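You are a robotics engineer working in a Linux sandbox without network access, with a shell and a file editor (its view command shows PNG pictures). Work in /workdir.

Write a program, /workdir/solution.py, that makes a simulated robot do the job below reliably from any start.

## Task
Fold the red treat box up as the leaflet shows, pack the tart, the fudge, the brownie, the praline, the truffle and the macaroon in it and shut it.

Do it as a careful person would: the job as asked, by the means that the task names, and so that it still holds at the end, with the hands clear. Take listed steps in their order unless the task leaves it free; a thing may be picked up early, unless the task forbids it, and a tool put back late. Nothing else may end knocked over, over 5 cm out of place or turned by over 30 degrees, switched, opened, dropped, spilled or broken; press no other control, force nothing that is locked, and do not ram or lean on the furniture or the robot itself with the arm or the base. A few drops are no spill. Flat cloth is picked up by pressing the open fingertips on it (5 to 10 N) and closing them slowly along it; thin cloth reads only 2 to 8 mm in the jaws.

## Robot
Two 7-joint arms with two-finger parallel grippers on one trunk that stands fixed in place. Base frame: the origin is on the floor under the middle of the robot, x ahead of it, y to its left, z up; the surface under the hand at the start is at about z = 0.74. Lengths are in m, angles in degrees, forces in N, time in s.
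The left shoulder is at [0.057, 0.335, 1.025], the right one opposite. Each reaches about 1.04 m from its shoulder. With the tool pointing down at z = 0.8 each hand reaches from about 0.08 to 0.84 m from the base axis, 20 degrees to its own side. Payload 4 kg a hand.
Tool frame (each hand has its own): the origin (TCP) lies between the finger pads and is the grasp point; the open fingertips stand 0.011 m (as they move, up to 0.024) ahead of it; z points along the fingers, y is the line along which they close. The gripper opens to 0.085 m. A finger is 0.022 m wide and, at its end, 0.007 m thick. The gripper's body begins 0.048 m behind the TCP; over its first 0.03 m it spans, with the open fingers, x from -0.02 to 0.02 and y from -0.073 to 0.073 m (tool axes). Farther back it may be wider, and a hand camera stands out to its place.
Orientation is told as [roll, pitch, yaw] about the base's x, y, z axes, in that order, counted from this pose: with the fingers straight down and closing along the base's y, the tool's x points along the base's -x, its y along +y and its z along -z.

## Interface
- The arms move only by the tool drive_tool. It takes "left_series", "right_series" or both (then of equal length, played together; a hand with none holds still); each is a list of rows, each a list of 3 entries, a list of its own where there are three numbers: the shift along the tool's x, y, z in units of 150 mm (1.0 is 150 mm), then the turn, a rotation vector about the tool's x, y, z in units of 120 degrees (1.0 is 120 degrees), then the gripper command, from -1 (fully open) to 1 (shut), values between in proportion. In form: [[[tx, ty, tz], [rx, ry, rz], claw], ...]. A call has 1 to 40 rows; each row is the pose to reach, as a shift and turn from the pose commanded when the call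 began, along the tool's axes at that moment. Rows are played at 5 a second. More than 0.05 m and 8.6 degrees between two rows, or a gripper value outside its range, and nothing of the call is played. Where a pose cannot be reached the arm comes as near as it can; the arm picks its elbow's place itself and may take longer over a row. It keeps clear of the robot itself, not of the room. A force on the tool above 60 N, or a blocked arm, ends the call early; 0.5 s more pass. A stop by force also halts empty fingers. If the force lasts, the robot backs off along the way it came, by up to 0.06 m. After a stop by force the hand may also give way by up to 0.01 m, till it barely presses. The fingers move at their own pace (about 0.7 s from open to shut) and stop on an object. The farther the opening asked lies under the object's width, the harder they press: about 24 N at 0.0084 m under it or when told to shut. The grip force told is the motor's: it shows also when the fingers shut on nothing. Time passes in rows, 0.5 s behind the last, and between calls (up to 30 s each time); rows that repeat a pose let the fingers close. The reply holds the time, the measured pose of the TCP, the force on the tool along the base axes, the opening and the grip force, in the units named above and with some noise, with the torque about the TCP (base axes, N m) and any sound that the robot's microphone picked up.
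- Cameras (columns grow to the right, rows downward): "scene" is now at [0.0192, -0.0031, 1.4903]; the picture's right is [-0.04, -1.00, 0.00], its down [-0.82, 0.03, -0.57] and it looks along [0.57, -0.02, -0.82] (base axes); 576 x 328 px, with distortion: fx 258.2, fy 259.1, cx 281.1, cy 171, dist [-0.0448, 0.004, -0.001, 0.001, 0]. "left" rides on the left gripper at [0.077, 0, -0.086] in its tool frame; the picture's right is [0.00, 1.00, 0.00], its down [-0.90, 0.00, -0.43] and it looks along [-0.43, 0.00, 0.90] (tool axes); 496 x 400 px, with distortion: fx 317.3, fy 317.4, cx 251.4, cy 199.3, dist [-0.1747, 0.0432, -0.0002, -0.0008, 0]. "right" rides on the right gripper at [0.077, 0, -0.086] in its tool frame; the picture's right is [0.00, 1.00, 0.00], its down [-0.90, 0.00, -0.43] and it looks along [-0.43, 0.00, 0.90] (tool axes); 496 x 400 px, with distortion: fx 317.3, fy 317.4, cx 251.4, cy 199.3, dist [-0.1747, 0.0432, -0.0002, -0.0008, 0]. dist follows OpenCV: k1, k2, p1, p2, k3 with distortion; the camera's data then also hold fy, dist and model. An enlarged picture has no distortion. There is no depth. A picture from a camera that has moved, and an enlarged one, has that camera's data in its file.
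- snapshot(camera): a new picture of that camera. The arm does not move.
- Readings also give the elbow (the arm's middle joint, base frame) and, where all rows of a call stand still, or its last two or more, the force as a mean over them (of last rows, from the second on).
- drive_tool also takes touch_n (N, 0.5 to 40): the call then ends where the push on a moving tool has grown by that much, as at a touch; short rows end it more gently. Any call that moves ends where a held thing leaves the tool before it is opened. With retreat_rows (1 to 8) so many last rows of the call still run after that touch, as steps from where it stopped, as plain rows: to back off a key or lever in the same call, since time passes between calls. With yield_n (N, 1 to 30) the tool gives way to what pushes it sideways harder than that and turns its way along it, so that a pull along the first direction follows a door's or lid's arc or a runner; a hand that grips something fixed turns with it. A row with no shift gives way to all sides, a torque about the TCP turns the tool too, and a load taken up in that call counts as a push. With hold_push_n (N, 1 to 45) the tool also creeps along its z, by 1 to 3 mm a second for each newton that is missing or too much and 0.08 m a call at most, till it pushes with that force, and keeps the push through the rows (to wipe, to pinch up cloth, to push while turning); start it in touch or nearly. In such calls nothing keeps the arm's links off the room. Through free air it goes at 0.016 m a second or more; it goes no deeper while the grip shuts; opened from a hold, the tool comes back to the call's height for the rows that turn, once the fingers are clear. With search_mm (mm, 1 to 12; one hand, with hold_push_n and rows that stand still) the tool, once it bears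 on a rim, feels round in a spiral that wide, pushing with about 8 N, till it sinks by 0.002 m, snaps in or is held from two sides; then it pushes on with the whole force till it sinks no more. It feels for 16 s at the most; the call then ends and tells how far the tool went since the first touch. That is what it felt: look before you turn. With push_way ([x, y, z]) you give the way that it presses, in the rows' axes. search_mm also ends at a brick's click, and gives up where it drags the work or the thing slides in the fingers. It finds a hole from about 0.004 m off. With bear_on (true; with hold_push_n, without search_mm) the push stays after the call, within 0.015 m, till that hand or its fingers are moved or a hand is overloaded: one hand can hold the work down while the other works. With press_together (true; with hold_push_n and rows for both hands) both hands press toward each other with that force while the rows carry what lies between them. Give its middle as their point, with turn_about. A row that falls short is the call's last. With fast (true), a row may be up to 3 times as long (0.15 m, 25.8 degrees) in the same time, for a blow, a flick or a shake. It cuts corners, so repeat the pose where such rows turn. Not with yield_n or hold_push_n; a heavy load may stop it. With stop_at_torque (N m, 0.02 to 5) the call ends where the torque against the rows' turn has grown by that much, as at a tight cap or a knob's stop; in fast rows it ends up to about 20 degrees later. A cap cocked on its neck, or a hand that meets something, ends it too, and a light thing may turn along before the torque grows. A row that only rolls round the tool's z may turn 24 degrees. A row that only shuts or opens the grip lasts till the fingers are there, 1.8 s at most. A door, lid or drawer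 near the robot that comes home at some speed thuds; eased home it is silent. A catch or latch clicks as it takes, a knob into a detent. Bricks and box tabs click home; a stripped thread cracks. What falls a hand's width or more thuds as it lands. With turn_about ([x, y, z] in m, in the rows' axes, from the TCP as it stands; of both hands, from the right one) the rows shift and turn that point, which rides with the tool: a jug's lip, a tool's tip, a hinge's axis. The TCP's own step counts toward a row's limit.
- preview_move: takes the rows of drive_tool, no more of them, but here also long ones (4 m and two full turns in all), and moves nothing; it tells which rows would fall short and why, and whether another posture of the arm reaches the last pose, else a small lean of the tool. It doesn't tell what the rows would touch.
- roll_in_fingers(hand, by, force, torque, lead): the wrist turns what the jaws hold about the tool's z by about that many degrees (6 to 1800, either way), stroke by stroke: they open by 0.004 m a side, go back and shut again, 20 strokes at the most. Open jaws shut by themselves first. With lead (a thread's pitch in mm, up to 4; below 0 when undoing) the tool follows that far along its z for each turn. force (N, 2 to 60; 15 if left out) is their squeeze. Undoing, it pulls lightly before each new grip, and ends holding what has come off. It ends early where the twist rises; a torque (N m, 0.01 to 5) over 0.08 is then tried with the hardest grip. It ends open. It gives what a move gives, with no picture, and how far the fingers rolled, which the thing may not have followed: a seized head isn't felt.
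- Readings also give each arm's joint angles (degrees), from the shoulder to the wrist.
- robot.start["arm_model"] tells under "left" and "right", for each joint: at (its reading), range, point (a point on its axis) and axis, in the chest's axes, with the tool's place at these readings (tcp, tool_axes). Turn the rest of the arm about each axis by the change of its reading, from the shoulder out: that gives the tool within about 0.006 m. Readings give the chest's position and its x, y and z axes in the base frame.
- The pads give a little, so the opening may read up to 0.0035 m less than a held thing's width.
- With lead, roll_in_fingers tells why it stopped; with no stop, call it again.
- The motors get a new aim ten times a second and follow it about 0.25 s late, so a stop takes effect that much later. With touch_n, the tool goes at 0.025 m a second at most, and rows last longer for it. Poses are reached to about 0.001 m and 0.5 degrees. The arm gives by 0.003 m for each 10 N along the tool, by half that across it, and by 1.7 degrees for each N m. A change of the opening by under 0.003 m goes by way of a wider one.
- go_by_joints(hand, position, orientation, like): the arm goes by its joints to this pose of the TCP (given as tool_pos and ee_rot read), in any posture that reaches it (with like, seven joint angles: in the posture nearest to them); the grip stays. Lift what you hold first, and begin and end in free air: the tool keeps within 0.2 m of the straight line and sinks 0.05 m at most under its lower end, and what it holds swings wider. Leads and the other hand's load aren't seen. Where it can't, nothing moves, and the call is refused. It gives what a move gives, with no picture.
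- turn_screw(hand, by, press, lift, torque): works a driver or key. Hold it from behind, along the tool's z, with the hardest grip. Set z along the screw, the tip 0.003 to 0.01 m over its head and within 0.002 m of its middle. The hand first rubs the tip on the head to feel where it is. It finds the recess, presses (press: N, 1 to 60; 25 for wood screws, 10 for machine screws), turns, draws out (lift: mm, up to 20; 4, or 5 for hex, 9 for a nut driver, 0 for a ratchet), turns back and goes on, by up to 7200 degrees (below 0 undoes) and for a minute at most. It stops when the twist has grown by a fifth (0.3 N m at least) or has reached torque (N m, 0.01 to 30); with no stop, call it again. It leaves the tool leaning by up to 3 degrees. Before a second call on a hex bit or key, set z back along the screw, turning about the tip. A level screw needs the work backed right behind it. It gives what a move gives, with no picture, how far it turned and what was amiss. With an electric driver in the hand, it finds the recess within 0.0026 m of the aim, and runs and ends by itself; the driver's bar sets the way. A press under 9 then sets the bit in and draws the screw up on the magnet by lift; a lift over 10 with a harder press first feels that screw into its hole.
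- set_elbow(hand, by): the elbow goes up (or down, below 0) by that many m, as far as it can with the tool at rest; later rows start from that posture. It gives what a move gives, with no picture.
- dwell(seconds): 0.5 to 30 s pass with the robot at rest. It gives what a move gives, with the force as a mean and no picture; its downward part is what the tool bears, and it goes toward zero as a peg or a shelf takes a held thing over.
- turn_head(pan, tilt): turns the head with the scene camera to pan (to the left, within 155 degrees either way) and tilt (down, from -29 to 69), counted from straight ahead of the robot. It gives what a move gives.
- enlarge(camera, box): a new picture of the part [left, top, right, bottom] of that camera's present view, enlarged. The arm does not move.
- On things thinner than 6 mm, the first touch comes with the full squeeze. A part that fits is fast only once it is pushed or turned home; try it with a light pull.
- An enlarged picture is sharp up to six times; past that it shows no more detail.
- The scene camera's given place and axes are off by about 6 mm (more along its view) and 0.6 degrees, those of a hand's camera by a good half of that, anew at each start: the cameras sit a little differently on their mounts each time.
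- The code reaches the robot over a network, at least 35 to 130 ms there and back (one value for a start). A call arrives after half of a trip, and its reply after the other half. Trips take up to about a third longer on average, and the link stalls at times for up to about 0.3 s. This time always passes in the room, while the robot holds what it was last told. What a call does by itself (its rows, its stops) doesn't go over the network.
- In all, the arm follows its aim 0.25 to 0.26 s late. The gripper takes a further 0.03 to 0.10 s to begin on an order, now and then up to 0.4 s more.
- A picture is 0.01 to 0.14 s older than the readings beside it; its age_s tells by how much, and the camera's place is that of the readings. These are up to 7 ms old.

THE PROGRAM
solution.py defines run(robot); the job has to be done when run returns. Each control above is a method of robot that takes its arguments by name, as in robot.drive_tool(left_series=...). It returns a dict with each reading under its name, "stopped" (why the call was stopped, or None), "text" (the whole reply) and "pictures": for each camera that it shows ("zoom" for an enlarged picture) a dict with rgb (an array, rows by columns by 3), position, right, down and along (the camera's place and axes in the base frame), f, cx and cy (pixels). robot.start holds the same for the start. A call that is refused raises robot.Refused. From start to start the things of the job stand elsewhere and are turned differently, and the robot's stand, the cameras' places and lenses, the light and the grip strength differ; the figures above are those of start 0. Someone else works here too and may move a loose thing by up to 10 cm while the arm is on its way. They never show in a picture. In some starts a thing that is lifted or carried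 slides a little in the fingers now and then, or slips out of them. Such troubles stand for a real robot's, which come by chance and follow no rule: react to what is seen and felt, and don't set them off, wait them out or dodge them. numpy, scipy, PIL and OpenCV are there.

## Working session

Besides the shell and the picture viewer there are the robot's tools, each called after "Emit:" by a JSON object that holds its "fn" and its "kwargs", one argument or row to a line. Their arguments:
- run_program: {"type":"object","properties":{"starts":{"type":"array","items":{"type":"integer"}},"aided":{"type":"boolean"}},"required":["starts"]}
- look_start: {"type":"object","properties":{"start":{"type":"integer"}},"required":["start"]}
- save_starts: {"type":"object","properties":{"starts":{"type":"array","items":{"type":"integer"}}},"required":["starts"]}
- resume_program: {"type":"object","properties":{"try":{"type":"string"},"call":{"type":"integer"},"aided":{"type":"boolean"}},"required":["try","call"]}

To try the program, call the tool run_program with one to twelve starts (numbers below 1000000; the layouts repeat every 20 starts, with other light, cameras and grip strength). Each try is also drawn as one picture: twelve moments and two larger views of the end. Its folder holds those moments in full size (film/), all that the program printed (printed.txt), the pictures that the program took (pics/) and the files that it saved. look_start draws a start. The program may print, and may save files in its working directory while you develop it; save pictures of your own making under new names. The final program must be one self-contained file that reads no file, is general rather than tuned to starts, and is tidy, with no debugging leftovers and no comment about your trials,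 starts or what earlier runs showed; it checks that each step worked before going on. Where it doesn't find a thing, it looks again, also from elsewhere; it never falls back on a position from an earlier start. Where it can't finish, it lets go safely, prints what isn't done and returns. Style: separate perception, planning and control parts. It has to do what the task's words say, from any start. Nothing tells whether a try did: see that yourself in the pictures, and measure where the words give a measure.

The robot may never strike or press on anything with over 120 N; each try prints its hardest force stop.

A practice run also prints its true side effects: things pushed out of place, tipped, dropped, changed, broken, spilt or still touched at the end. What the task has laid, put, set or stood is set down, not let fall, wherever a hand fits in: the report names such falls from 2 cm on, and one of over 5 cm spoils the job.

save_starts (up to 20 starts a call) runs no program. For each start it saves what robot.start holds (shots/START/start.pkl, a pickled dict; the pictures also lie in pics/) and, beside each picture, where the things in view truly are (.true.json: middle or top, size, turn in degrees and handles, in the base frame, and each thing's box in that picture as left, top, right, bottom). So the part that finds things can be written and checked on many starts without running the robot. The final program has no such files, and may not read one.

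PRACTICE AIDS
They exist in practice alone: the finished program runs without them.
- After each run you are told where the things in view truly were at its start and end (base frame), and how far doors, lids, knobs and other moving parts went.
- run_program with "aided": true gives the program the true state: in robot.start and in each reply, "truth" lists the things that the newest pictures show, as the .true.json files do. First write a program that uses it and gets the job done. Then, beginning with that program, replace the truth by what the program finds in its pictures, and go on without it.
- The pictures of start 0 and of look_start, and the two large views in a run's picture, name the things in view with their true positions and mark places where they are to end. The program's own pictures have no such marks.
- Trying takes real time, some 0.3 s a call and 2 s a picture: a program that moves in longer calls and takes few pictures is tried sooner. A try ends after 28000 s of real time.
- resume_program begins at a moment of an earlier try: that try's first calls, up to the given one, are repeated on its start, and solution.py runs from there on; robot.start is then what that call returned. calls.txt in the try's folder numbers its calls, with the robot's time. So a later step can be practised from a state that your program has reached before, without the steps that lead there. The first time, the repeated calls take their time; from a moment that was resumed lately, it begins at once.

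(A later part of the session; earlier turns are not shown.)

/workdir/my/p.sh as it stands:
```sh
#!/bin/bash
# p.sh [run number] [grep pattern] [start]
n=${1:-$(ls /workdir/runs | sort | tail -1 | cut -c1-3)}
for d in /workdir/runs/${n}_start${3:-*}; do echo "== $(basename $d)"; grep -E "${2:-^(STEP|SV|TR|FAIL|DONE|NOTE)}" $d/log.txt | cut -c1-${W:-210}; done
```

Emit:
{"fn": "run_program", "kwargs": {
  "starts": [0,1,3,4,7,8,9,12],
  "aided": true
}}

```text
start 0: the program ran to its end; ended at 577 s after 283 calls; force stops 0; side effects: none; picture: runs/060_start0/film.png
truly, at the start (base frame, m): red treat box middle [0.538, -0.167, 0.741], turned 148.0 degrees; tart middle [0.471, 0.069, 0.749], turned 100.0 degrees; red treat box inside top [0.537, -0.168, 0.743], turned 148.0 degrees; fudge middle [0.694, 0.139, 0.749], turned 10.0 degrees; brownie middle [0.454, 0.295, 0.749], turned 28.0 degrees; praline middle [0.533, 0.162, 0.748], turned 84.0 degrees; truffle middle [0.615, 0.271, 0.753], turned 146.0 degrees; macaroon middle [0.462, 0.179, 0.752], turned 62.0 degrees; red treat box front wall middle [0.603, -0.061, 0.741], turned to -0.0 degrees (shut 90.0, open 0.0); red treat box right side middle [0.436, -0.105, 0.741], turned to 0.0 degrees (shut 90.0, open 0.0); red treat box right front ear middle [0.501, 0.0, 0.741], turned to -0.0 degrees (shut 90.0, open 0.0); red treat box wall top middle [0.619, -0.035, 0.741], turned to -0.0 degrees (shut 90.0, open 0.0); red treat box inner wall middle [0.635, -0.009, 0.741], turned to -0.0 degrees (shut 90.0, open 0.0); red treat box left side middle [0.64, -0.229, 0.741], turned to -0.0 degrees (shut 90.0, open 0.0); red treat box back wall middle [0.473, -0.273, 0.741], turned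 to -0.0 degrees (shut 90.0, open 0.0); red treat box left front ear middle [0.704, -0.125, 0.741], turned to -0.0 degrees (shut 90.0, open 0.0)
truly, at the end (base frame, m): red treat box middle [0.525, -0.196, 0.742], turned 179.0 degrees; tart middle [0.471, 0.069, 0.749], turned 100.0 degrees; red treat box inside top [0.525, -0.198, 0.743], turned 179.0 degrees; fudge middle [0.694, 0.139, 0.749], turned 10.0 degrees; brownie middle [0.454, 0.295, 0.749], turned 28.0 degrees; praline middle [0.533, 0.162, 0.748], turned 84.0 degrees; truffle middle [0.606, 0.265, 0.753], turned 51.0 degrees; macaroon middle [0.462, 0.179, 0.752], turned 62.0 degrees; red treat box lid middle [0.521, -0.439, 0.741], turned to -0.0 degrees (shut 90.0, open 0.0); red treat box lid flap middle [0.518, -0.554, 0.742], turned to 0.3 degrees (shut 90.0, open 0.0); red treat box left lid wing middle [0.629, -0.445, 0.742], turned to 0.4 degrees (shut 90.0, open 0.0); red treat box right lid wing middle [0.412, -0.441, 0.742], turned to 0.4 degrees (shut 90.0, open 0.0); red treat box back wall middle [0.523, -0.32, 0.741], turned to 0.0 degrees (shut 90.0, open 0.0); red treat box left back ear middle [0.642, -0.321, 0.742], turned to 0.2 degrees (shut 90.0, open 0.0); red treat box right back ear middle [0.404, -0.316, 0.742], turned to 0.1 degrees (shut 90.0, open 0.0); red treat box inner wall middle [0.529, -0.01, 0.741], turned to 0.1 degrees (shut 90.0, open 0.0)
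truly, parts that move: red treat box front wall turns from 90 (shut) to 0 (open) degrees: -0 at the start, -0 to -0 on the way, 0 at the end; red treat box right side turns from 90 (shut) to 0 (open) degrees: 0 at the start, 0 to 0 on the way, 0 at the end; red treat box right front ear turns from 90 (shut) to 0 (open) degrees: -0 at the start, -0 to 0.1 on the way, 0.1 at the end; red treat box wall top turns from 90 (shut) to 0 (open) degrees: -0 at the start, -0.6 to -0 on the way, -0.1 at the end; red treat box inner wall turns from 90 (shut) to 0 (open) degrees: -0 at the start, -0 to 0.7 on the way, 0.1 at the end; red treat box left side turns from 90 (shut) to 0 (open) degrees: -0 at the start, -0 to 0.1 on the way, 0.1 at the end; red treat box back wall turns from 90 (shut) to 0 (open) degrees: -0 at the start, -0 to -0 on the way, 0 at the end; red treat box left front ear turns from 90 (shut) to 0 (open) degrees: -0 at the start, -0 to 0.1 on the way, 0.1 at the end

start 1: the program ran to its end; ended at 592 s after 321 calls; force stops 0; side effects: none; picture: runs/060_start1/film.png
truly, at the start (base frame, m): red treat box middle [0.593, -0.315, 0.741], turned 134.0 degrees; tart middle [0.579, -0.024, 0.749], turned -151.0 degrees; red treat box inside top [0.592, -0.316, 0.743], turned 134.0 degrees; fudge middle [0.484, -0.03, 0.749], turned -93.0 degrees; brownie middle [0.601, 0.083, 0.749], turned -140.0 degrees; praline middle [0.525, 0.28, 0.748], turned 69.0 degrees; truffle middle [0.72, 0.012, 0.753], turned 141.0 degrees; macaroon middle [0.687, 0.158, 0.752], turned -67.0 degrees; red treat box right back ear middle [0.422, -0.314, 0.741], turned to 0.0 degrees (shut 90.0, open 0.0); red treat box right side middle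 [0.51, -0.229, 0.741], turned to 0.0 degrees (shut 90.0, open 0.0); red treat box back wall middle [0.504, -0.401, 0.741], turned to -0.0 degrees (shut 90.0, open 0.0); red treat box right lid wing middle [0.34, -0.408, 0.741], turned to 0.0 degrees (shut 90.0, open 0.0); red treat box right front ear middle [0.599, -0.144, 0.741], turned to 0.0 degrees (shut 90.0, open 0.0); red treat box lid middle [0.418, -0.484, 0.741], turned to -0.0 degrees (shut 90.0, open 0.0); red treat box front wall middle [0.683, -0.228, 0.741], turned to -0.0 degrees (shut 90.0, open 0.0); red treat box left back ear middle [0.588, -0.485, 0.741], turned to 0.0 degrees (shut 90.0, open 0.0)
truly, at the end (base frame, m): red treat box middle [0.581, -0.307, 0.742], turned 178.0 degrees; tart middle [0.579, -0.024, 0.749], turned -151.0 degrees; red treat box inside top [0.581, -0.309, 0.743], turned 178.0 degrees; fudge middle [0.484, -0.03, 0.749], turned -93.0 degrees; brownie middle [0.601, 0.083, 0.749], turned -140.0 degrees; praline middle [0.525, 0.28, 0.748], turned 69.0 degrees; truffle middle [0.628, 0.292, 0.753], turned -106.0 degrees; macaroon middle [0.686, 0.158, 0.752], turned -68.0 degrees; red treat box lid middle [0.571, -0.55, 0.741], turned to -0.0 degrees (shut 90.0, open 0.0); red treat box lid flap middle [0.566, -0.664, 0.742], turned to 0.7 degrees (shut 90.0, open 0.0); red treat box left lid wing middle [0.679, -0.558, 0.742], turned to 0.5 degrees (shut 90.0, open 0.0); red treat box right lid wing middle [0.462, -0.549, 0.742], turned to 0.8 degrees (shut 90.0, open 0.0); red treat box back wall middle [0.576, -0.431, 0.741], turned to 0.0 degrees (shut 90.0, open 0.0); red treat box left back ear middle [0.695, -0.434, 0.742], turned to 0.2 degrees (shut 90.0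, open 0.0); red treat box right back ear middle [0.457, -0.424, 0.742], turned to 0.2 degrees (shut 90.0, open 0.0); red treat box left side middle [0.7, -0.312, 0.742], turned to 0.2 degrees (shut 90.0, open 0.0)
truly, parts that move: red treat box right back ear turns from 90 (shut) to 0 (open) degrees: 0 at the start, 0 to 0.2 on the way, 0.2 at the end; red treat box right side turns from 90 (shut) to 0 (open) degrees: 0 at the start, 0 to 0.2 on the way, 0.2 at the end; red treat box back wall turns from 90 (shut) to 0 (open) degrees: -0 at the start, -0 to -0 on the way, 0 at the end; red treat box right lid wing turns from 90 (shut) to 0 (open) degrees: 0 at the start, 0 to 0.8 on the way, 0.8 at the end; red treat box right front ear turns from 90 (shut) to 0 (open) degrees: 0 at the start, 0 to 0.1 on the way, 0.1 at the end; red treat box lid turns from 90 (shut) to 0 (open) degrees: -0 at the start, -0 to 0.1 on the way, -0 at the end; red treat box front wall turns from 90 (shut) to 0 (open) degrees: -0 at the start, -0 to 0.1 on the way, 0 at the end; red treat box left back ear turns from 90 (shut) to 0 (open) degrees: 0 at the start, 0 to 0.2 on the way, 0.2 at the end

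start 3: the program ran to its end; ended at 220 s after 138 calls; force stops 0; side effects: sweet truffle was dropped, not set down; truffle was let fall 5 cm into its place; picture: runs/060_start3/film.png
truly, at the start (base frame, m): red treat box middle [0.548, -0.241, 0.741], turned 155.0 degrees; tart middle [0.509, 0.318, 0.749], turned 100.0 degrees; red treat box inside top [0.548, -0.243, 0.743], turned 155.0 degrees; fudge middle [0.434, 0.185, 0.749], turned -109.0 degrees; brownie middle [0.426, 0.322, 0.749], turned 40.0 degrees; praline middle [0.623, 0.183, 0.748], turned 153.0 degrees; truffle middle [0.466, 0.045, 0.753], turned 161.0 degrees; macaroon middle [0.57, 0.085, 0.752], turned -174.0 degrees; red treat box right front ear middle [0.491, -0.08, 0.741], turned to -0.0 degrees (shut 90.0, open 0.0); red treat box right side middle [0.44, -0.191, 0.741], turned to 0.0 degrees (shut 90.0, open 0.0); red treat box front wall middle [0.6, -0.128, 0.741], turned to -0.0 degrees (shut 90.0, open 0.0); red treat box wall top middle [0.613, -0.1, 0.741], turned to -0.0 degrees (shut 90.0, open 0.0); red treat box inner wall middle [0.626, -0.072, 0.741], turned to -0.0 degrees (shut 90.0, open 0.0); red treat box right back ear middle [0.389, -0.303, 0.741], turned to 0.0 degrees (shut 90.0, open 0.0); red treat box back wall middle [0.497, -0.354, 0.741], turned to -0.0 degrees (shut 90.0, open 0.0); red treat box left front ear middle [0.708, -0.179, 0.741], turned to -0.0 degrees (shut 90.0, open 0.0)
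truly, at the end (base frame, m): red treat box middle [0.54, -0.209, 0.742], turned 178.0 degrees; tart middle [0.509, 0.318, 0.749], turned 100.0 degrees; red treat box inside top [0.54, -0.211, 0.743], turned 178.0 degrees; fudge middle [0.434, 0.185, 0.749], turned -109.0 degrees; brownie middle [0.426, 0.322, 0.749], turned 40.0 degrees; praline middle [0.623, 0.183, 0.748], turned 153.0 degrees; truffle middle [0.451, -0.071, 0.759], turned -121.0 degrees; macaroon middle [0.57, 0.085, 0.752], turned -174.0 degrees; red treat box right lid wing middle [0.422, -0.452, 0.742], turned to 0.7 degrees (shut 90.0, open 0.0); red treat box lid flap middle [0.526, -0.567, 0.742], turned to 0.3 degrees (shut 90.0, open 0.0); red treat box lid middle [0.531, -0.453, 0.741], turned to 0.0 degrees (shut 90.0, open 0.0); red treat box right back ear middle [0.417, -0.327, 0.742], turned to 0.2 degrees (shut 90.0, open 0.0); red treat box back wall middle [0.536, -0.334, 0.741], turned to 0.0 degrees (shut 90.0, open 0.0); red treat box left lid wing middle [0.639, -0.46, 0.742], turned to 0.8 degrees (shut 90.0, open 0.0); red treat box inner wall middle [0.548, -0.024, 0.741], turned to 0.2 degrees (shut 90.0, open 0.0); red treat box wall top middle [0.546, -0.054, 0.742], turned to -0.3 degrees (shut 90.0, open 0.0)
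truly, parts that move: red treat box right front ear turns from 90 (shut) to 0 (open) degrees: -0 at the start, -0 to 0.1 on the way, -0 at the end; red treat box right side turns from 90 (shut) to 0 (open) degrees: 0 at the start, 0 to 0.1 on the way, 0.1 at the end; red treat box front wall turns from 90 (shut) to 0 (open) degrees: -0 at the start, -0 to -0 on the way, 0 at the end; red treat box wall top turns from 90 (shut) to 0 (open) degrees: -0 at the start, -0.3 to -0 on the way, -0.3 at the end; red treat box inner wall turns from 90 (shut) to 0 (open) degrees: -0 at the start, -0 to 0.4 on the way, 0.2 at the end; red treat box right back ear turns from 90 (shut) to 0 (open) degrees: 0 at the start, 0 to 0.2 on the way, 0.2 at the end; red treat box back wall turns from 90 (shut) to 0 (open) degrees: -0 at the start, -0 to -0 on the way, 0 at the end; red treat box left front ear turns from 90 (shut) to 0 (open) degrees: -0 at the start, -0 to 0.1 on the way, 0.1 at the end

start 4: the program ran to its end; ended at 364 s after 191 calls; force stops 0; side effects: truffle was let fall 4 cm into its place; picture: runs/060_start4/film.png
truly, at the start (base frame, m): red treat box middle [0.539, -0.223, 0.741], turned 157.0 degrees; tart middle [0.503, 0.116, 0.749], turned 174.0 degrees; red treat box inside top [0.538, -0.225, 0.743], turned 157.0 degrees; fudge middle [0.469, 0.205, 0.749], turned -11.0 degrees; brownie middle [0.612, 0.124, 0.749], turned 81.0 degrees; praline middle [0.691, 0.165, 0.748], turned 125.0 degrees; truffle middle [0.542, 0.362, 0.753], turned -44.0 degrees; macaroon middle [0.714, 0.051, 0.752], turned -96.0 degrees; red treat box right side middle [0.429, -0.176, 0.741], turned to 0.0 degrees (shut 90.0, open 0.0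); red treat box front wall middle [0.588, -0.109, 0.741], turned to -0.0 degrees (shut 90.0, open 0.0); red treat box right front ear middle [0.478, -0.064, 0.741], turned to -0.0 degrees (shut 90.0, open 0.0); red treat box wall top middle [0.6, -0.081, 0.741], turned to -0.0 degrees (shut 90.0, open 0.0); red treat box back wall middle [0.489, -0.337, 0.741], turned to -0.0 degrees (shut 90.0, open 0.0); red treat box left side middle [0.648, -0.271, 0.741], turned to -0.0 degrees (shut 90.0, open 0.0); red treat box inner wall middle [0.612, -0.053, 0.741], turned to -0.0 degrees (shut 90.0, open 0.0); red treat box right back ear middle [0.381, -0.289, 0.741], turned to 0.0 degrees (shut 90.0, open 0.0)
truly, at the end (base frame, m): red treat box middle [0.534, -0.181, 0.741], turned 179.0 degrees; tart middle [0.503, 0.116, 0.749], turned 174.0 degrees; red treat box inside top [0.534, -0.183, 0.743], turned 179.0 degrees; fudge middle [0.469, 0.205, 0.749], turned -11.0 degrees; brownie middle [0.612, 0.124, 0.749], turned 81.0 degrees; truffle middle [0.501, 0.234, 0.755], turned 69.0 degrees; macaroon middle [0.714, 0.051, 0.752], turned -96.0 degrees; red treat box lid middle [0.528, -0.424, 0.741], turned to -0.0 degrees (shut 90.0, open 0.0); red treat box lid flap middle [0.526, -0.539, 0.742], turned to 0.3 degrees (shut 90.0, open 0.0); red treat box right lid wing middle [0.42, -0.425, 0.742], turned to 0.7 degrees (shut 90.0, open 0.0); red treat box left lid wing middle [0.637, -0.431, 0.742], turned to 0.4 degrees (shut 90.0, open 0.0); red treat box back wall middle [0.531, -0.305, 0.741], turned to 0.0 degrees (shut 90.0, open 0.0); red treat box right back ear middle [0.412, -0.301, 0.742], turned to 0.0 degrees (shut 90.0, open 0.0); red treat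 box left back ear middle [0.65, -0.307, 0.742], turned to 0.0 degrees (shut 90.0, open 0.0); red treat box inner wall middle [0.539, 0.004, 0.741], turned to 0.2 degrees (shut 90.0, open 0.0); red treat box wall top middle [0.538, -0.026, 0.742], turned to -0.2 degrees (shut 90.0, open 0.0)
truly, parts that move: red treat box right side turns from 90 (shut) to 0 (open) degrees: 0 at the start, 0 to 0.1 on the way, 0.1 at the end; red treat box front wall turns from 90 (shut) to 0 (open) degrees: -0 at the start, -0 to -0 on the way, 0 at the end; red treat box right front ear turns from 90 (shut) to 0 (open) degrees: -0 at the start, -0 to 0.1 on the way, 0.1 at the end; red treat box wall top turns from 90 (shut) to 0 (open) degrees: -0 at the start, -0.2 to -0 on the way, -0.2 at the end; red treat box back wall turns from 90 (shut) to 0 (open) degrees: -0 at the start, -0 to -0 on the way, 0 at the end; red treat box left side turns from 90 (shut) to 0 (open) degrees: -0 at the start, -0 to 0.1 on the way, 0.1 at the end; red treat box inner wall turns from 90 (shut) to 0 (open) degrees: -0 at the start, -0 to 0.3 on the way, 0.2 at the end; red treat box right back ear turns from 90 (shut) to 0 (open) degrees: 0 at the start, 0 to 0 on the way, 0 at the end

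start 7: the program ran to its end; ended at 522 s after 266 calls; force stops 0; side effects: none; picture: runs/060_start7/film.png
truly, at the start (base frame, m): red treat box middle [0.392, -0.073, 0.741], turned 172.0 degrees; tart middle [0.493, 0.206, 0.749], turned 84.0 degrees; red treat box inside top [0.392, -0.075, 0.743], turned 172.0 degrees; fudge middle [0.359, 0.362, 0.749], turned -80.0 degrees; brownie middle [0.243, 0.082, 0.749], turned 68.0 degrees; praline middle [0.385, 0.229, 0.748], turned 122.0 degrees; truffle middle [0.584, 0.225, 0.753], turned 52.0 degrees; macaroon middle [0.283, 0.174, 0.752], turned -164.0 degrees; red treat box left side middle [0.51, -0.089, 0.741], turned to 0.0 degrees (shut 90.0, open 0.0); red treat box left front ear middle [0.526, 0.033, 0.741], turned to -0.0 degrees (shut 90.0, open 0.0); red treat box front wall middle [0.409, 0.05, 0.741], turned to -0.0 degrees (shut 90.0, open 0.0); red treat box wall top middle [0.413, 0.081, 0.741], turned to -0.0 degrees (shut 90.0, open 0.0); red treat box left back ear middle [0.494, -0.21, 0.741], turned to 0.0 degrees (shut 90.0, open 0.0); box leaflet middle [0.711, -0.097, 0.873], turned -86.0 degrees; red treat box back wall middle [0.376, -0.196, 0.741], turned to -0.0 degrees (shut 90.0, open 0.0); red treat box inner wall middle [0.417, 0.111, 0.741], turned to -0.0 degrees (shut 90.0, open 0.0)
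truly, at the end (base frame, m): red treat box middle [0.392, -0.157, 0.741], turned 180.0 degrees; tart middle [0.493, 0.206, 0.749], turned 84.0 degrees; red treat box inside top [0.392, -0.158, 0.743], turned 180.0 degrees; fudge middle [0.359, 0.362, 0.749], turned -80.0 degrees; brownie middle [0.243, 0.082, 0.749], turned 68.0 degrees; praline middle [0.385, 0.229, 0.748], turned 122.0 degrees; truffle middle [0.38, 0.063, 0.755], turned -135.0 degrees; macaroon middle [0.283, 0.174, 0.752], turned -164.0 degrees; red treat box inner wall middle [0.393, 0.029, 0.742], turned to 0.1 degrees (shut 90.0, open 0.0); red treat box wall top middle [0.393, -0.001, 0.742], turned to -0.1 degrees (shut 90.0, open 0.0); red treat box front wall middle [0.392, -0.032, 0.742], turned to 0.0 degrees (shut 90.0, open 0.0); red treat box lid middle [0.39, -0.4, 0.741], turned to -0.0 degrees (shut 90.0, open 0.0); red treat box lid flap middle [0.389, -0.514, 0.742], turned to 0.2 degrees (shut 90.0, open 0.0); red treat box left lid wing middle [0.499, -0.404, 0.742], turned to 0.3 degrees (shut 90.0, open 0.0); red treat box right front ear middle [0.273, -0.033, 0.742], turned to 0.1 degrees (shut 90.0, open 0.0); red treat box left front ear middle [0.511, -0.035, 0.742], turned to 0.1 degrees (shut 90.0, open 0.0)
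truly, parts that move: red treat box left side turns from 90 (shut) to 0 (open) degrees: 0 at the start, 0 to 0 on the way, 0 at the end; red treat box left front ear turns from 90 (shut) to 0 (open) degrees: -0 at the start, -0 to 0.1 on the way, 0.1 at the end; red treat box front wall turns from 90 (shut) to 0 (open) degrees: -0 at the start, -0 to 0.1 on the way, 0 at the end; red treat box wall top turns from 90 (shut) to 0 (open) degrees: -0 at the start, -0.4 to -0 on the way, -0.1 at the end; red treat box left back ear turns from 90 (shut) to 0 (open) degrees: 0 at the start, 0 to 0.2 on the way, 0.2 at the end; red treat box back wall turns from 90 (shut) to 0 (open) degrees: -0 at the start, -0.1 to -0 on the way, -0.1 at the end; red treat box inner wall turns from 90 (shut) to 0 (open) degrees: -0 at the start, -0 to 0.5 on the way, 0.1 at the end; red treat box lid flap turns from 90 (shut) to 0 (open) degrees: 0 at the start, 0 to 0.2 on the way, 0.2 at the end

start 8: the program ran to its end; ended at 581 s after 299 calls; force stops 0; side effects: none; picture: runs/060_start8/film.png
truly, at the start (base frame, m): red treat box middle [0.524, -0.184, 0.741], turned -174.0 degrees; tart middle [0.533, 0.26, 0.749], turned -105.0 degrees; red treat box inside top [0.525, -0.186, 0.743], turned -174.0 degrees; fudge middle [0.635, 0.168, 0.749], turned -112.0 degrees; brownie middle [0.495, 0.184, 0.749], turned -86.0 degrees; praline middle [0.745, 0.172, 0.748], turned -171.0 degrees; truffle middle [0.654, 0.067, 0.753], turned -13.0 degrees; macaroon middle [0.711, 0.276, 0.752], turned 21.0 degrees; red treat box right side middle [0.406, -0.197, 0.741], turned to 0.0 degrees (shut 90.0, open 0.0); red treat box back wall middle [0.538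, -0.308, 0.741], turned to -0.0 degrees (shut 90.0, open 0.0); red treat box front wall middle [0.511, -0.06, 0.741], turned to -0.0 degrees (shut 90.0, open 0.0); red treat box left side middle [0.643, -0.171, 0.741], turned to 0.0 degrees (shut 90.0, open 0.0); red treat box right back ear middle [0.42, -0.319, 0.741], turned to 0.0 degrees (shut 90.0, open 0.0); red treat box right front ear middle [0.393, -0.075, 0.741], turned to -0.0 degrees (shut 90.0, open 0.0); red treat box wall top middle [0.508, -0.03, 0.741], turned to -0.0 degrees (shut 90.0, open 0.0); red treat box left back ear middle [0.656, -0.293, 0.741], turned to 0.0 degrees (shut 90.0, open 0.0)
truly, at the end (base frame, m): red treat box middle [0.524, -0.173, 0.741], turned -178.0 degrees; tart middle [0.533, 0.26, 0.749], turned -105.0 degrees; red treat box inside top [0.524, -0.175, 0.743], turned -178.0 degrees; fudge middle [0.635, 0.168, 0.749], turned -112.0 degrees; brownie middle [0.495, 0.185, 0.749], turned -85.0 degrees; praline middle [0.745, 0.172, 0.748], turned -171.0 degrees; truffle middle [0.501, 0.047, 0.755], turned 148.0 degrees; macaroon middle [0.711, 0.276, 0.752], turned 21.0 degrees; red treat box inner wall middle [0.516, 0.012, 0.742], turned to 0.0 degrees (shut 90.0, open 0.0); red treat box wall top middle [0.517, -0.018, 0.742], turned to -0.0 degrees (shut 90.0, open 0.0); red treat box front wall middle [0.519, -0.049, 0.742], turned to 0.0 degrees (shut 90.0, open 0.0); red treat box lid middle [0.533, -0.416, 0.741], turned to -0.0 degrees (shut 90.0, open 0.0); red treat box lid flap middle [0.538, -0.531, 0.742], turned to 0.1 degrees (shut 90.0, open 0.0); red treat box right lid wing middle [0.425, -0.424, 0.742], turned to 0.1 degrees (shut 90.0, open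 0.0); red treat box right front ear middle [0.4, -0.055, 0.742], turned to 0.0 degrees (shut 90.0, open 0.0); red treat box left front ear middle [0.638, -0.046, 0.742], turned to 0.0 degrees (shut 90.0, open 0.0)
truly, parts that move: red treat box right side turns from 90 (shut) to 0 (open) degrees: 0 at the start, 0 to 0 on the way, 0 at the end; red treat box back wall turns from 90 (shut) to 0 (open) degrees: -0 at the start, -0 to -0 on the way, -0 at the end; red treat box front wall turns from 90 (shut) to 0 (open) degrees: -0 at the start, -0 to 0.1 on the way, 0 at the end; red treat box left side turns from 90 (shut) to 0 (open) degrees: 0 at the start, 0 to 0 on the way, 0 at the end; red treat box right back ear turns from 90 (shut) to 0 (open) degrees: 0 at the start, 0 to 0.1 on the way, 0.1 at the end; red treat box right front ear turns from 90 (shut) to 0 (open) degrees: -0 at the start, -0 to -0 on the way, 0 at the end; red treat box wall top turns from 90 (shut) to 0 (open) degrees: -0 at the start, -0.2 to -0 on the way, -0 at the end; red treat box left back ear turns from 90 (shut) to 0 (open) degrees: 0 at the start, 0 to 0 on the way, -0 at the end

start 9: the program ran to its end; ended at 528 s after 281 calls; force stops 0; side effects: none; picture: runs/060_start9/film.png
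truly, at the start (base frame, m): red treat box middle [0.506, -0.067, 0.741], turned 175.0 degrees; tart middle [0.437, 0.217, 0.749], turned 148.0 degrees; red treat box inside top [0.506, -0.069, 0.743], turned 175.0 degrees; fudge middle [0.276, 0.125, 0.749], turned 27.0 degrees; brownie middle [0.524, 0.392, 0.749], turned -73.0 degrees; praline middle [0.553, 0.217, 0.748], turned 117.0 degrees; truffle middle [0.462, 0.323, 0.753], turned 58.0 degrees; macaroon middle [0.309, 0.271, 0.752], turned -110.0 degrees; red treat box right side middle [0.387, -0.056, 0.741], turned to 0.0 degrees (shut 90.0, open 0.0); red treat box right front ear middle [0.399, 0.066, 0.741], turned to -0.0 degrees (shut 90.0, open 0.0); red treat box right back ear middle [0.376, -0.178, 0.741], turned to 0.0 degrees (shut 90.0, open 0.0); red treat box front wall middle [0.517, 0.056, 0.741], turned to -0.0 degrees (shut 90.0, open 0.0); red treat box wall top middle [0.52, 0.087, 0.741], turned to -0.0 degrees (shut 90.0, open 0.0); red treat box back wall middle [0.494, -0.191, 0.741], turned to -0.0 degrees (shut 90.0, open 0.0); red treat box inner wall middle [0.523, 0.117, 0.741], turned to -0.0 degrees (shut 90.0, open 0.0); red treat box left side middle [0.624, -0.078, 0.741], turned to 0.0 degrees (shut 90.0, open 0.0)
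truly, at the end (base frame, m): red treat box middle [0.452, -0.166, 0.742], turned 179.0 degrees; tart middle [0.437, 0.215, 0.749], turned 146.0 degrees; red treat box inside top [0.452, -0.167, 0.743], turned 179.0 degrees; fudge middle [0.275, 0.124, 0.749], turned 28.0 degrees; brownie middle [0.524, 0.392, 0.749], turned -73.0 degrees; praline middle [0.553, 0.217, 0.748], turned 117.0 degrees; truffle middle [0.381, 0.061, 0.753], turned -106.0 degrees; macaroon middle [0.309, 0.271, 0.752], turned -110.0 degrees; red treat box inner wall middle [0.455, 0.02, 0.742], turned to 0.0 degrees (shut 90.0, open 0.0); red treat box wall top middle [0.454, -0.011, 0.742], turned to -0.0 degrees (shut 90.0, open 0.0); red treat box lid middle [0.449, -0.409, 0.741], turned to 0.0 degrees (shut 90.0, open 0.0); red treat box right front ear middle [0.335, -0.042, 0.742], turned to 0.1 degrees (shut 90.0, open 0.0); red treat box lid flap middle [0.448, -0.523, 0.742], turned to 0.2 degrees (shut 90.0, open 0.0); red treat box front wall middle [0.454, -0.041, 0.742], turned to 0.0 degrees (shut 90.0, open 0.0); red treat box right lid wing middle [0.34, -0.411, 0.742], turned to 0.3 degrees (shut 90.0, open 0.0); red treat box left lid wing middle [0.558, -0.414, 0.742], turned to 0.4 degrees (shut 90.0, open 0.0)
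truly, parts that move: red treat box right side turns from 90 (shut) to 0 (open) degrees: 0 at the start, 0 to 0.1 on the way, 0.1 at the end; red treat box right front ear turns from 90 (shut) to 0 (open) degrees: -0 at the start, -0 to 0.1 on the way, 0.1 at the end; red treat box right back ear turns from 90 (shut) to 0 (open) degrees: 0 at the start, 0 to 0.1 on the way, 0.1 at the end; red treat box front wall turns from 90 (shut) to 0 (open) degrees: -0 at the start, -0.1 to -0 on the way, 0 at the end; red treat box wall top turns from 90 (shut) to 0 (open) degrees: -0 at the start, -0.2 to -0 on the way, -0 at the end; red treat box back wall turns from 90 (shut) to 0 (open) degrees: -0 at the start, -0 to -0 on the way, -0 at the end; red treat box inner wall turns from 90 (shut) to 0 (open) degrees: -0 at the start, -0 to 0.3 on the way, 0 at the end; red treat box left side turns from 90 (shut) to 0 (open) degrees: 0 at the start, 0 to 0 on the way, 0 at the end

start 12: the program ran to its end; ended at 376 s after 218 calls; force stops 0; side effects: truffle was let fall 4 cm into its place; picture: runs/060_start12/film.png
truly, at the start (base frame, m): red treat box middle [0.507, -0.091, 0.741], turned 152.0 degrees; tart middle [0.516, 0.359, 0.749], turned -73.0 degrees; red treat box inside top [0.506, -0.093, 0.743], turned 152.0 degrees; fudge middle [0.674, 0.292, 0.749], turned -149.0 degrees; brownie middle [0.608, 0.174, 0.749], turned 109.0 degrees; praline middle [0.44, 0.22, 0.748], turned -169.0 degrees; truffle middle [0.734, 0.188, 0.753], turned 169.0 degrees; macaroon middle [0.422, 0.339, 0.752], turned 120.0 degrees; red treat box right side middle [0.402, -0.036, 0.741], turned to 0.0 degrees (shut 90.0, open 0.0); red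 treat box right back ear middle [0.344, -0.144, 0.741], turned to 0.0 degrees (shut 90.0, open 0.0); red treat box right front ear middle [0.459, 0.073, 0.741], turned to -0.0 degrees (shut 90.0, open 0.0); red treat box back wall middle [0.449, -0.201, 0.741], turned to -0.0 degrees (shut 90.0, open 0.0); red treat box front wall middle [0.565, 0.019, 0.741], turned to -0.0 degrees (shut 90.0, open 0.0); red treat box wall top middle [0.579, 0.046, 0.741], turned to -0.0 degrees (shut 90.0, open 0.0); red treat box inner wall middle [0.593, 0.073, 0.741], turned to -0.0 degrees (shut 90.0, open 0.0); red treat box right lid wing middle [0.296, -0.259, 0.741], turned to 0.0 degrees (shut 90.0, open 0.0)
truly, at the end (base frame, m): red treat box middle [0.521, -0.17, 0.741], turned 179.0 degrees; tart middle [0.516, 0.359, 0.749], turned -73.0 degrees; red treat box inside top [0.521, -0.171, 0.743], turned 179.0 degrees; fudge middle [0.674, 0.292, 0.749], turned -149.0 degrees; brownie middle [0.608, 0.174, 0.749], turned 109.0 degrees; praline middle [0.44, 0.22, 0.748], turned -169.0 degrees; truffle middle [0.593, -0.069, 0.757], turned 71.0 degrees; macaroon middle [0.422, 0.339, 0.752], turned 120.0 degrees; red treat box right lid wing middle [0.408, -0.415, 0.742], turned to 0.2 degrees (shut 90.0, open 0.0); red treat box lid flap middle [0.516, -0.527, 0.742], turned to 0.3 degrees (shut 90.0, open 0.0); red treat box lid middle [0.517, -0.413, 0.741], turned to 0.0 degrees (shut 90.0, open 0.0); red treat box inner wall middle [0.523, 0.016, 0.742], turned to 0.0 degrees (shut 90.0, open 0.0); red treat box right back ear middle [0.4, -0.291, 0.742], turned to 0.2 degrees (shut 90.0, open 0.0); red treat box wall top middle [0.523, -0.014, 0.742], turned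 to 0.0 degrees (shut 90.0, open 0.0); red treat box left lid wing middle [0.626, -0.418, 0.742], turned to 0.2 degrees (shut 90.0, open 0.0); red treat box back wall middle [0.519, -0.294, 0.741], turned to -0.0 degrees (shut 90.0, open 0.0)
truly, parts that move: red treat box right side turns from 90 (shut) to 0 (open) degrees: 0 at the start, 0 to 0.1 on the way, 0.1 at the end; red treat box right back ear turns from 90 (shut) to 0 (open) degrees: 0 at the start, 0 to 0.2 on the way, 0.2 at the end; red treat box right front ear turns from 90 (shut) to 0 (open) degrees: -0 at the start, -0 to 0.1 on the way, 0.1 at the end; red treat box back wall turns from 90 (shut) to 0 (open) degrees: -0 at the start, -0 to -0 on the way, -0 at the end; red treat box front wall turns from 90 (shut) to 0 (open) degrees: -0 at the start, -0.1 to -0 on the way, 0 at the end; red treat box wall top turns from 90 (shut) to 0 (open) degrees: -0 at the start, -0.3 to 1.1 on the way, 0 at the end; red treat box inner wall turns from 90 (shut) to 0 (open) degrees: -0 at the start, -0 to 0.6 on the way, 0 at the end; red treat box right lid wing turns from 90 (shut) to 0 (open) degrees: 0 at the start, 0 to 0.2 on the way, 0.2 at the end
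```

```bash
cd /workdir; my/p.sh 060 '^(FAIL|DONE|RESULT)' | cut -c1-200; grep -c leant runs/060*/log.txt | tr '\n' ' '; for s in 3 4 12; do echo "-- $s"; grep -E '^(NOTE|TR|RESULT|FAIL)' runs/060_start$s/log.txt | grep -v 'False' | tail -5 | cut -c1-150; done
```

```text
== 060_start0
RESULT [107, 0] seen 0 at 612,226,740
RESULT [71, 0] seen 0 at 617,216,740
RESULT [0] seen 0 at 631,275,740
RESULT [0] seen 0 at 608,286,740
RESULT [0] seen 5 at 615,254,740
RESULT [180, 107, 71, 0] seen 0 at 612,263,740
RESULT [180, 107, 71, 0] seen 0 at 606,264,740
DONE t577 at 525,-196,740 -1.3
== 060_start1
RESULT [180, 107, 71, 0] seen 0 at 662,-82,740
RESULT [0] seen 0 at 663,-82,740
RESULT [180, 107, 71, 0] seen 0 at 673,-17,740
RESULT [71, 71, 0] seen 0 at 660,260,740
RESULT [107, 150, 71, 0] seen 0 at 625,291,740
DONE t592 at 580,-307,740 -2.3
== 060_start12
RESULT [71, 71, 71, 0] seen 11 at 665,84,740
RESULT [93, 0] seen 11 at 660,97,740
RESULT [71, 0] seen 25 at 627,19,740
FAIL end Failure('lost') close_look:2001 <- drill:2017 J 38,50,80,71,-50,95,31 -42,11,-6,97,1,73,36
== 060_start3
RESULT [151, 71, 0] seen 30 at 433,-25,740
FAIL end Failure('lost') close_look:2001 <- drill:2017 J -10,36,-26,67,15,80,-14 -33,10,4,98,-1,72,38
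== 060_start4
RESULT [151, 107, 71, 0] seen 0 at 538,290,740
RESULT [0] seen 0 at 531,304,740
RESULT [107, 71, 0] seen 0 at 498,294,740
FAIL end Failure('the left hand did not get where it was sent') travel:1264 <- approach:1690 <- close_look:2002 <- drill:2017 J -4,77,-74,91,81,118,175 -30,32,-8,98,-11,48,30
== 060_start7
RESULT [0] seen 11 at 614,214,740
RESULT [0] seen 10 at 614,275,740
RESULT [71, 0] seen 12 at 609,256,740
RESULT [0] seen 10 at 576,153,740
RESULT [71, 0] seen 9 at 533,118,740
RESULT [71, 0] seen 11 at 427,137,740
RESULT [0] seen 18 at 442,162,740
RESULT [0] seen 11 at 425,153,740
RESULT [71, 0] seen 14 at 421,106,740
RESULT [151, 107, 9] seen 21 at 379,64,740
DONE t522 at 392,-157,740 -0.2
== 060_start8
RESULT [0] seen 0 at 583,126,740
RESULT [71, 0] seen 0 at 502,85,740
RESULT [151, 151, 151, 71, 71, 71, 0] seen 0 at 537,91,740
RESULT [180] seen 38 at 516,51,740
RESULT [150, 150, 180, 107, 9] seen 21 at 493,46,740
RESULT [71, 0] seen 11 at 534,83,740
RESULT [180, 107, 9] seen 21 at 501,48,740
DONE t580 at 524,-172,740 2.3
== 060_start9
RESULT [0] seen 8 at 444,254,740
RESULT [71, 0] seen 18 at 350,38,740
RESULT [0] seen 18 at 349,36,740
RESULT [0] seen 25 at 367,64,740
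RESULT [71, 8] seen 18 at 387,61,740
RESULT [151, 71, 0] seen 21 at 387,67,740
RESULT [71, 0] seen 9 at 417,108,740
RESULT [180, 107, 0] seen 23 at 381,62,740
DONE t528 at 453,-166,740 -0.8
runs/060_start0/log.txt:0 runs/060_start1/log.txt:0 runs/060_start12/log.txt:0 runs/060_start3/log.txt:0 runs/060_start4/log.txt:0 runs/060_start7/log.txt:0 runs/060_start8/log.txt:0 runs/060_start9/log.txt:0 -- 3
NOTE pick truffle left cost 9 span 32 pitch -30>45 top (67,74,0) yaw 50 gap 29 at (433,-25) slot (-116,180,32)
TR18 #90 left truffle=True err truf(-2,-0) maca(-4,-5) true(-95,192,15) tilt 10 cpu 0.1
NOTE tumble
NOTE pick truffle left cost 13 span 32 pitch -15>45 top (59,-81,0) yaw -50 gap 27 at (452,-14) slot (-97,192,62)
FAIL end Failure('lost') close_look:2001 <- drill:2017 J -10,36,-26,67,15,80,-14 -33,10,4,98,-1,72,38
-- 4
TR38 #186 left truffle=True err truf(-1,-0) true(-45,474,13) tilt 0 cpu 0.1
RESULT [107, 71, 0] seen 0 at 498,294,740
NOTE tumble
NOTE pick truffle left cost 13 span 32 pitch -30>45 top (-47,-88,0) yaw -110 gap 32 at (498,294) slot (-46,474,91)
FAIL end Failure('the left hand did not get where it was sent') travel:1264 <- approach:1690 <- close_look:2002 <- drill:2017 J -4,77,-74,91,81,118,17
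-- 12
TR37 #172 left truffle=True err truf(0,-1) true(105,190,13) tilt 0 cpu 0.1
RESULT [71, 0] seen 25 at 627,19,740
NOTE tumble
NOTE pick truffle left cost 12 span 32 pitch 45>-30 top (-90,-43,0) yaw 30 gap 11 at (627,19) slot (105,189,61)
FAIL end Failure('lost') close_look:2001 <- drill:2017 J 38,50,80,71,-50,95,31 -42,11,-6,97,1,73,36
```

```bash
cd /workdir; grep -E '^(NOTE|TR|RESULT|FAIL)|carry_in|  put' runs/060_start8/log.txt | cut -c1-135 | sed -n '/RESULT \[71, 0\]/,/RESULT \[180\]/p' | grep -v '^  put' | head -48; echo; grep -E '^(NOTE|TR|RESULT|FAIL)|carry_in' runs/060_start12/log.txt | cut -c1-135 | head -20
```

```text
RESULT [71, 0] seen 0 at 502,85,740
NOTE tumble
NOTE pick truffle left cost 12 span 32 pitch -30>45 top (6,-100,0) yaw -90 gap 29 at (502,85) slot (-12,261,58)
TR17 #76 left truffle=True err truf^(1,1) true(26,324,14) tilt 151 cpu 0.1
TR19 #81 left truffle=True err fudg(0,-0,-2) brow(1,-1,-5) truf^(-1,0) true(26,324,14) tilt 151 cpu 0.1
NOTE pick truffle left cost 31 span 32 pitch 0>-30 top (-56,-29,-78) yaw -10 gap 13 at (537,150) slot (23,264,58)
  carry_in #91 t163 L(22,264,45)F(0,-0,0)w30.9g10 R(-18,-273,119)F(0,0,-1) |  box(-1,-1,-0)
TR22 #97 left truffle=True err fudg(0,-1,1) truf^(-1,-1) true(16,256,14) tilt 151 cpu 0.1
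NOTE pick truffle left cost 11 span 32 pitch 15>-30 top (-96,-0,28) yaw 0 gap 32 at (530,81) slot (15,255,58)
  carry_in #106 t190 L(14,255,46)F(-0,-0,0)w31.9g5 R(-18,-274,119)F(-0,1,1) |  box(-1,-1,-0)
TR25 #112 left truffle=True err fudg(0,-1,1) truf^(-1,-0) true(20,260,14) tilt 151 cpu 0.1
NOTE pick truffle left cost 26 span 32 pitch 45>-30 top (-55,-15,-82) yaw 40 gap 47 at (534,86) slot (19,260,58)
  carry_in #121 t217 L(19,261,46)F(-1,0,-0)w31.4g4 R(-18,-273,119)F(-1,0,-1) |  box(-1,-1,-0)
TR28 #127 left truffle=True err fudg(0,-1,1) truf^(1,1) true(20,267,15) tilt 71 cpu 0.1
NOTE pick truffle left cost 8 span 32 pitch 45>-30 top (-75,-63,23) yaw 40 gap 38 at (535,94) slot (20,268,58)
TR30 #133 left truffle=True err fudg(0,-1,1) truf^(1,0) true(20,267,15) tilt 71 cpu 0.1
NOTE pick truffle left cost 8 span 32 pitch 45>-30 top (-75,-63,23) yaw 40 gap 39 at (535,93) slot (21,267,58)
TR32 #139 left truffle=True err fudg(0,-1,1) truf^(1,-0) true(20,267,15) tilt 71 cpu 0.1
NOTE pick truffle left cost 8 span 32 pitch 45>-30 top (-75,-63,23) yaw 40 gap 39 at (535,93) slot (21,267,58)
  carry_in #147 t270 L(21,267,46)F(1,0,-1)w32.7g2 R(-18,-273,119)F(-1,-0,-0) |  box(-1,-1,-0)
TR35 #153 left truffle=True err fudg(0,-1,1) truf(0,-1) true(23,266,13) tilt 0 cpu 0.1
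RESULT [151, 151, 151, 71, 71, 71, 0] seen 0 at 537,91,740
NOTE tumble
NOTE pick truffle left cost 11 span 32 pitch -15>45 top (97,-26,0) yaw -10 gap 27 at (537,91) slot (23,265,58)
TR37 #160 left truffle=False err fudg(0,-1,1) true(-8,203,19) tilt 71 cpu 0.0
TR38 #162 left truffle=True err tart(1,-0) fudg(1,0,1) brow(1,-1,-8) truf(-2,2) true(-8,203,19) tilt 71 cpu 0.1
TR40 #165 left truffle=True err truf(2,3) true(-8,203,19) tilt 71 cpu 0.1
NOTE tumble
NOTE pick truffle left cost 20 span 32 pitch 45>-30 top (-35,-76,-55) yaw 40 gap 18 at (510,31) slot (-6,206,58)
TR42 #172 left truffle=True err truf(1,2) true(0,222,13) tilt 180 cpu 0.1
RESULT [180] seen 38 at 516,51,740
RESULT [71, 0] seen 11 at 534,83,740
NOTE tumble
NOTE pick truffle left cost 8 span 32 pitch -30>45 top (70,71,0) yaw 50 gap 19 at (534,83) slot (20,255,58)
TR67 #271 left truffle=True err fudg(0,-1,1) truf(1,0) true(-1,232,13) tilt 180 cpu 0.1
TR69 #274 left truffle=True err truf(1,-0) true(-1,231,13) tilt 180 cpu 0.1
NOTE pick truffle left cost 30 span 32 pitch -30>45 top (11,2,-99) yaw 40 gap 36 at (515,59) slot (0,231,58)
  carry_in #278 t544 L(1,231,50)F(0,-0,-0)w31.8g9 R(-18,-276,119)F(0,-1,0) |  box(-0,-1,-0)
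TR72 #284 left truffle=True err truf^(-3,3) true(2,223,16) tilt 107 cpu 0.1
NOTE pick truffle left cost 9 span 32 pitch -30>45 top (30,95,0) yaw 70 gap 36 at (514,54) slot (-1,226,58)
  carry_in #293 t572 L(-2,225,48)F(-1,1,0)w31.2g4 R(-18,-276,119)F(0,-0,0) |  box(-0,-1,-0)
TR75 #299 left truffle=True err truf(-0,1) true(-14,220,15) tilt 9 cpu 0.1
RESULT [180, 107, 9] seen 21 at 501,48,740

TR1 #45 scene truffle=True err tart(-0,-2) fudg(-1,-2,2) brow(-0,-2,-1) pral(-1,-3) truf(-3,-2) maca(-3,-5) true(214,357,13) tilt 0 cpu
TR3 #48 left truffle=True err truf(-2,-1) true(214,357,13) tilt 0 cpu 0.1
NOTE tumble
NOTE pick truffle left cost 11 span 32 pitch 45>-30 top (-25,-97,0) yaw 70 gap 28 at (732,187) slot (212,357,90)
TR5 #55 left truffle=True err truf(-0,0) true(194,322,13) tilt 0 cpu 0.1
TR7 #58 left truffle=True err brow(-0,-2,-7) truf(-1,-1) true(194,322,13) tilt 0 cpu 0.1
NOTE tumble
NOTE pick truffle left cost 12 span 32 pitch -30>45 top (-11,-99,0) yaw -110 gap 26 at (713,152) slot (193,322,-90)
TR9 #67 left truffle=True err brow(-0,-2,-4) truf^(-1,-1) true(138,333,16) tilt 71 cpu 0.1
TR11 #70 left truffle=True err fudg(-0,-1,2) brow(-1,-2,-1) truf^(-0,0) true(138,333,16) tilt 71 cpu 0.1
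NOTE pick truffle left cost 12 span 32 pitch 15>-30 top (-96,-0,28) yaw 0 gap 18 at (658,164) slot (138,243,60)
TR13 #76 left truffle=True err fudg(0,-1,2) brow(-0,-2,-1) truf^(-0,-0) true(138,333,16) tilt 71 cpu 0.1
NOTE pick truffle left cost 12 span 32 pitch 15>-30 top (-96,-0,28) yaw 0 gap 18 at (658,164) slot (138,243,60)
TR15 #82 left truffle=True err fudg(-0,-1,2) brow(-1,-2,-1) truf^(-0,-1) true(138,333,16) tilt 71 cpu 0.1
NOTE pick truffle left cost 14 span 32 pitch 15>-30 top (-98,9,17) yaw 0 gap 18 at (658,163) slot (138,243,60)
  carry_in #90 t162 L(137,242,46)F(1,-0,-0)w32.9g2 R(6,-282,119)F(0,0,0) |  box(0,0,0)
TR18 #96 left truffle=True err truf(-1,-0) true(146,253,13) tilt 0 cpu 0.0
RESULT [71, 71, 71, 0] seen 11 at 665,84,740
NOTE tumble
NOTE pick truffle left cost 13 span 32 pitch -15>45 top (25,-97,0) yaw -90 gap 38 at (665,84) slot (145,253,-90)
```

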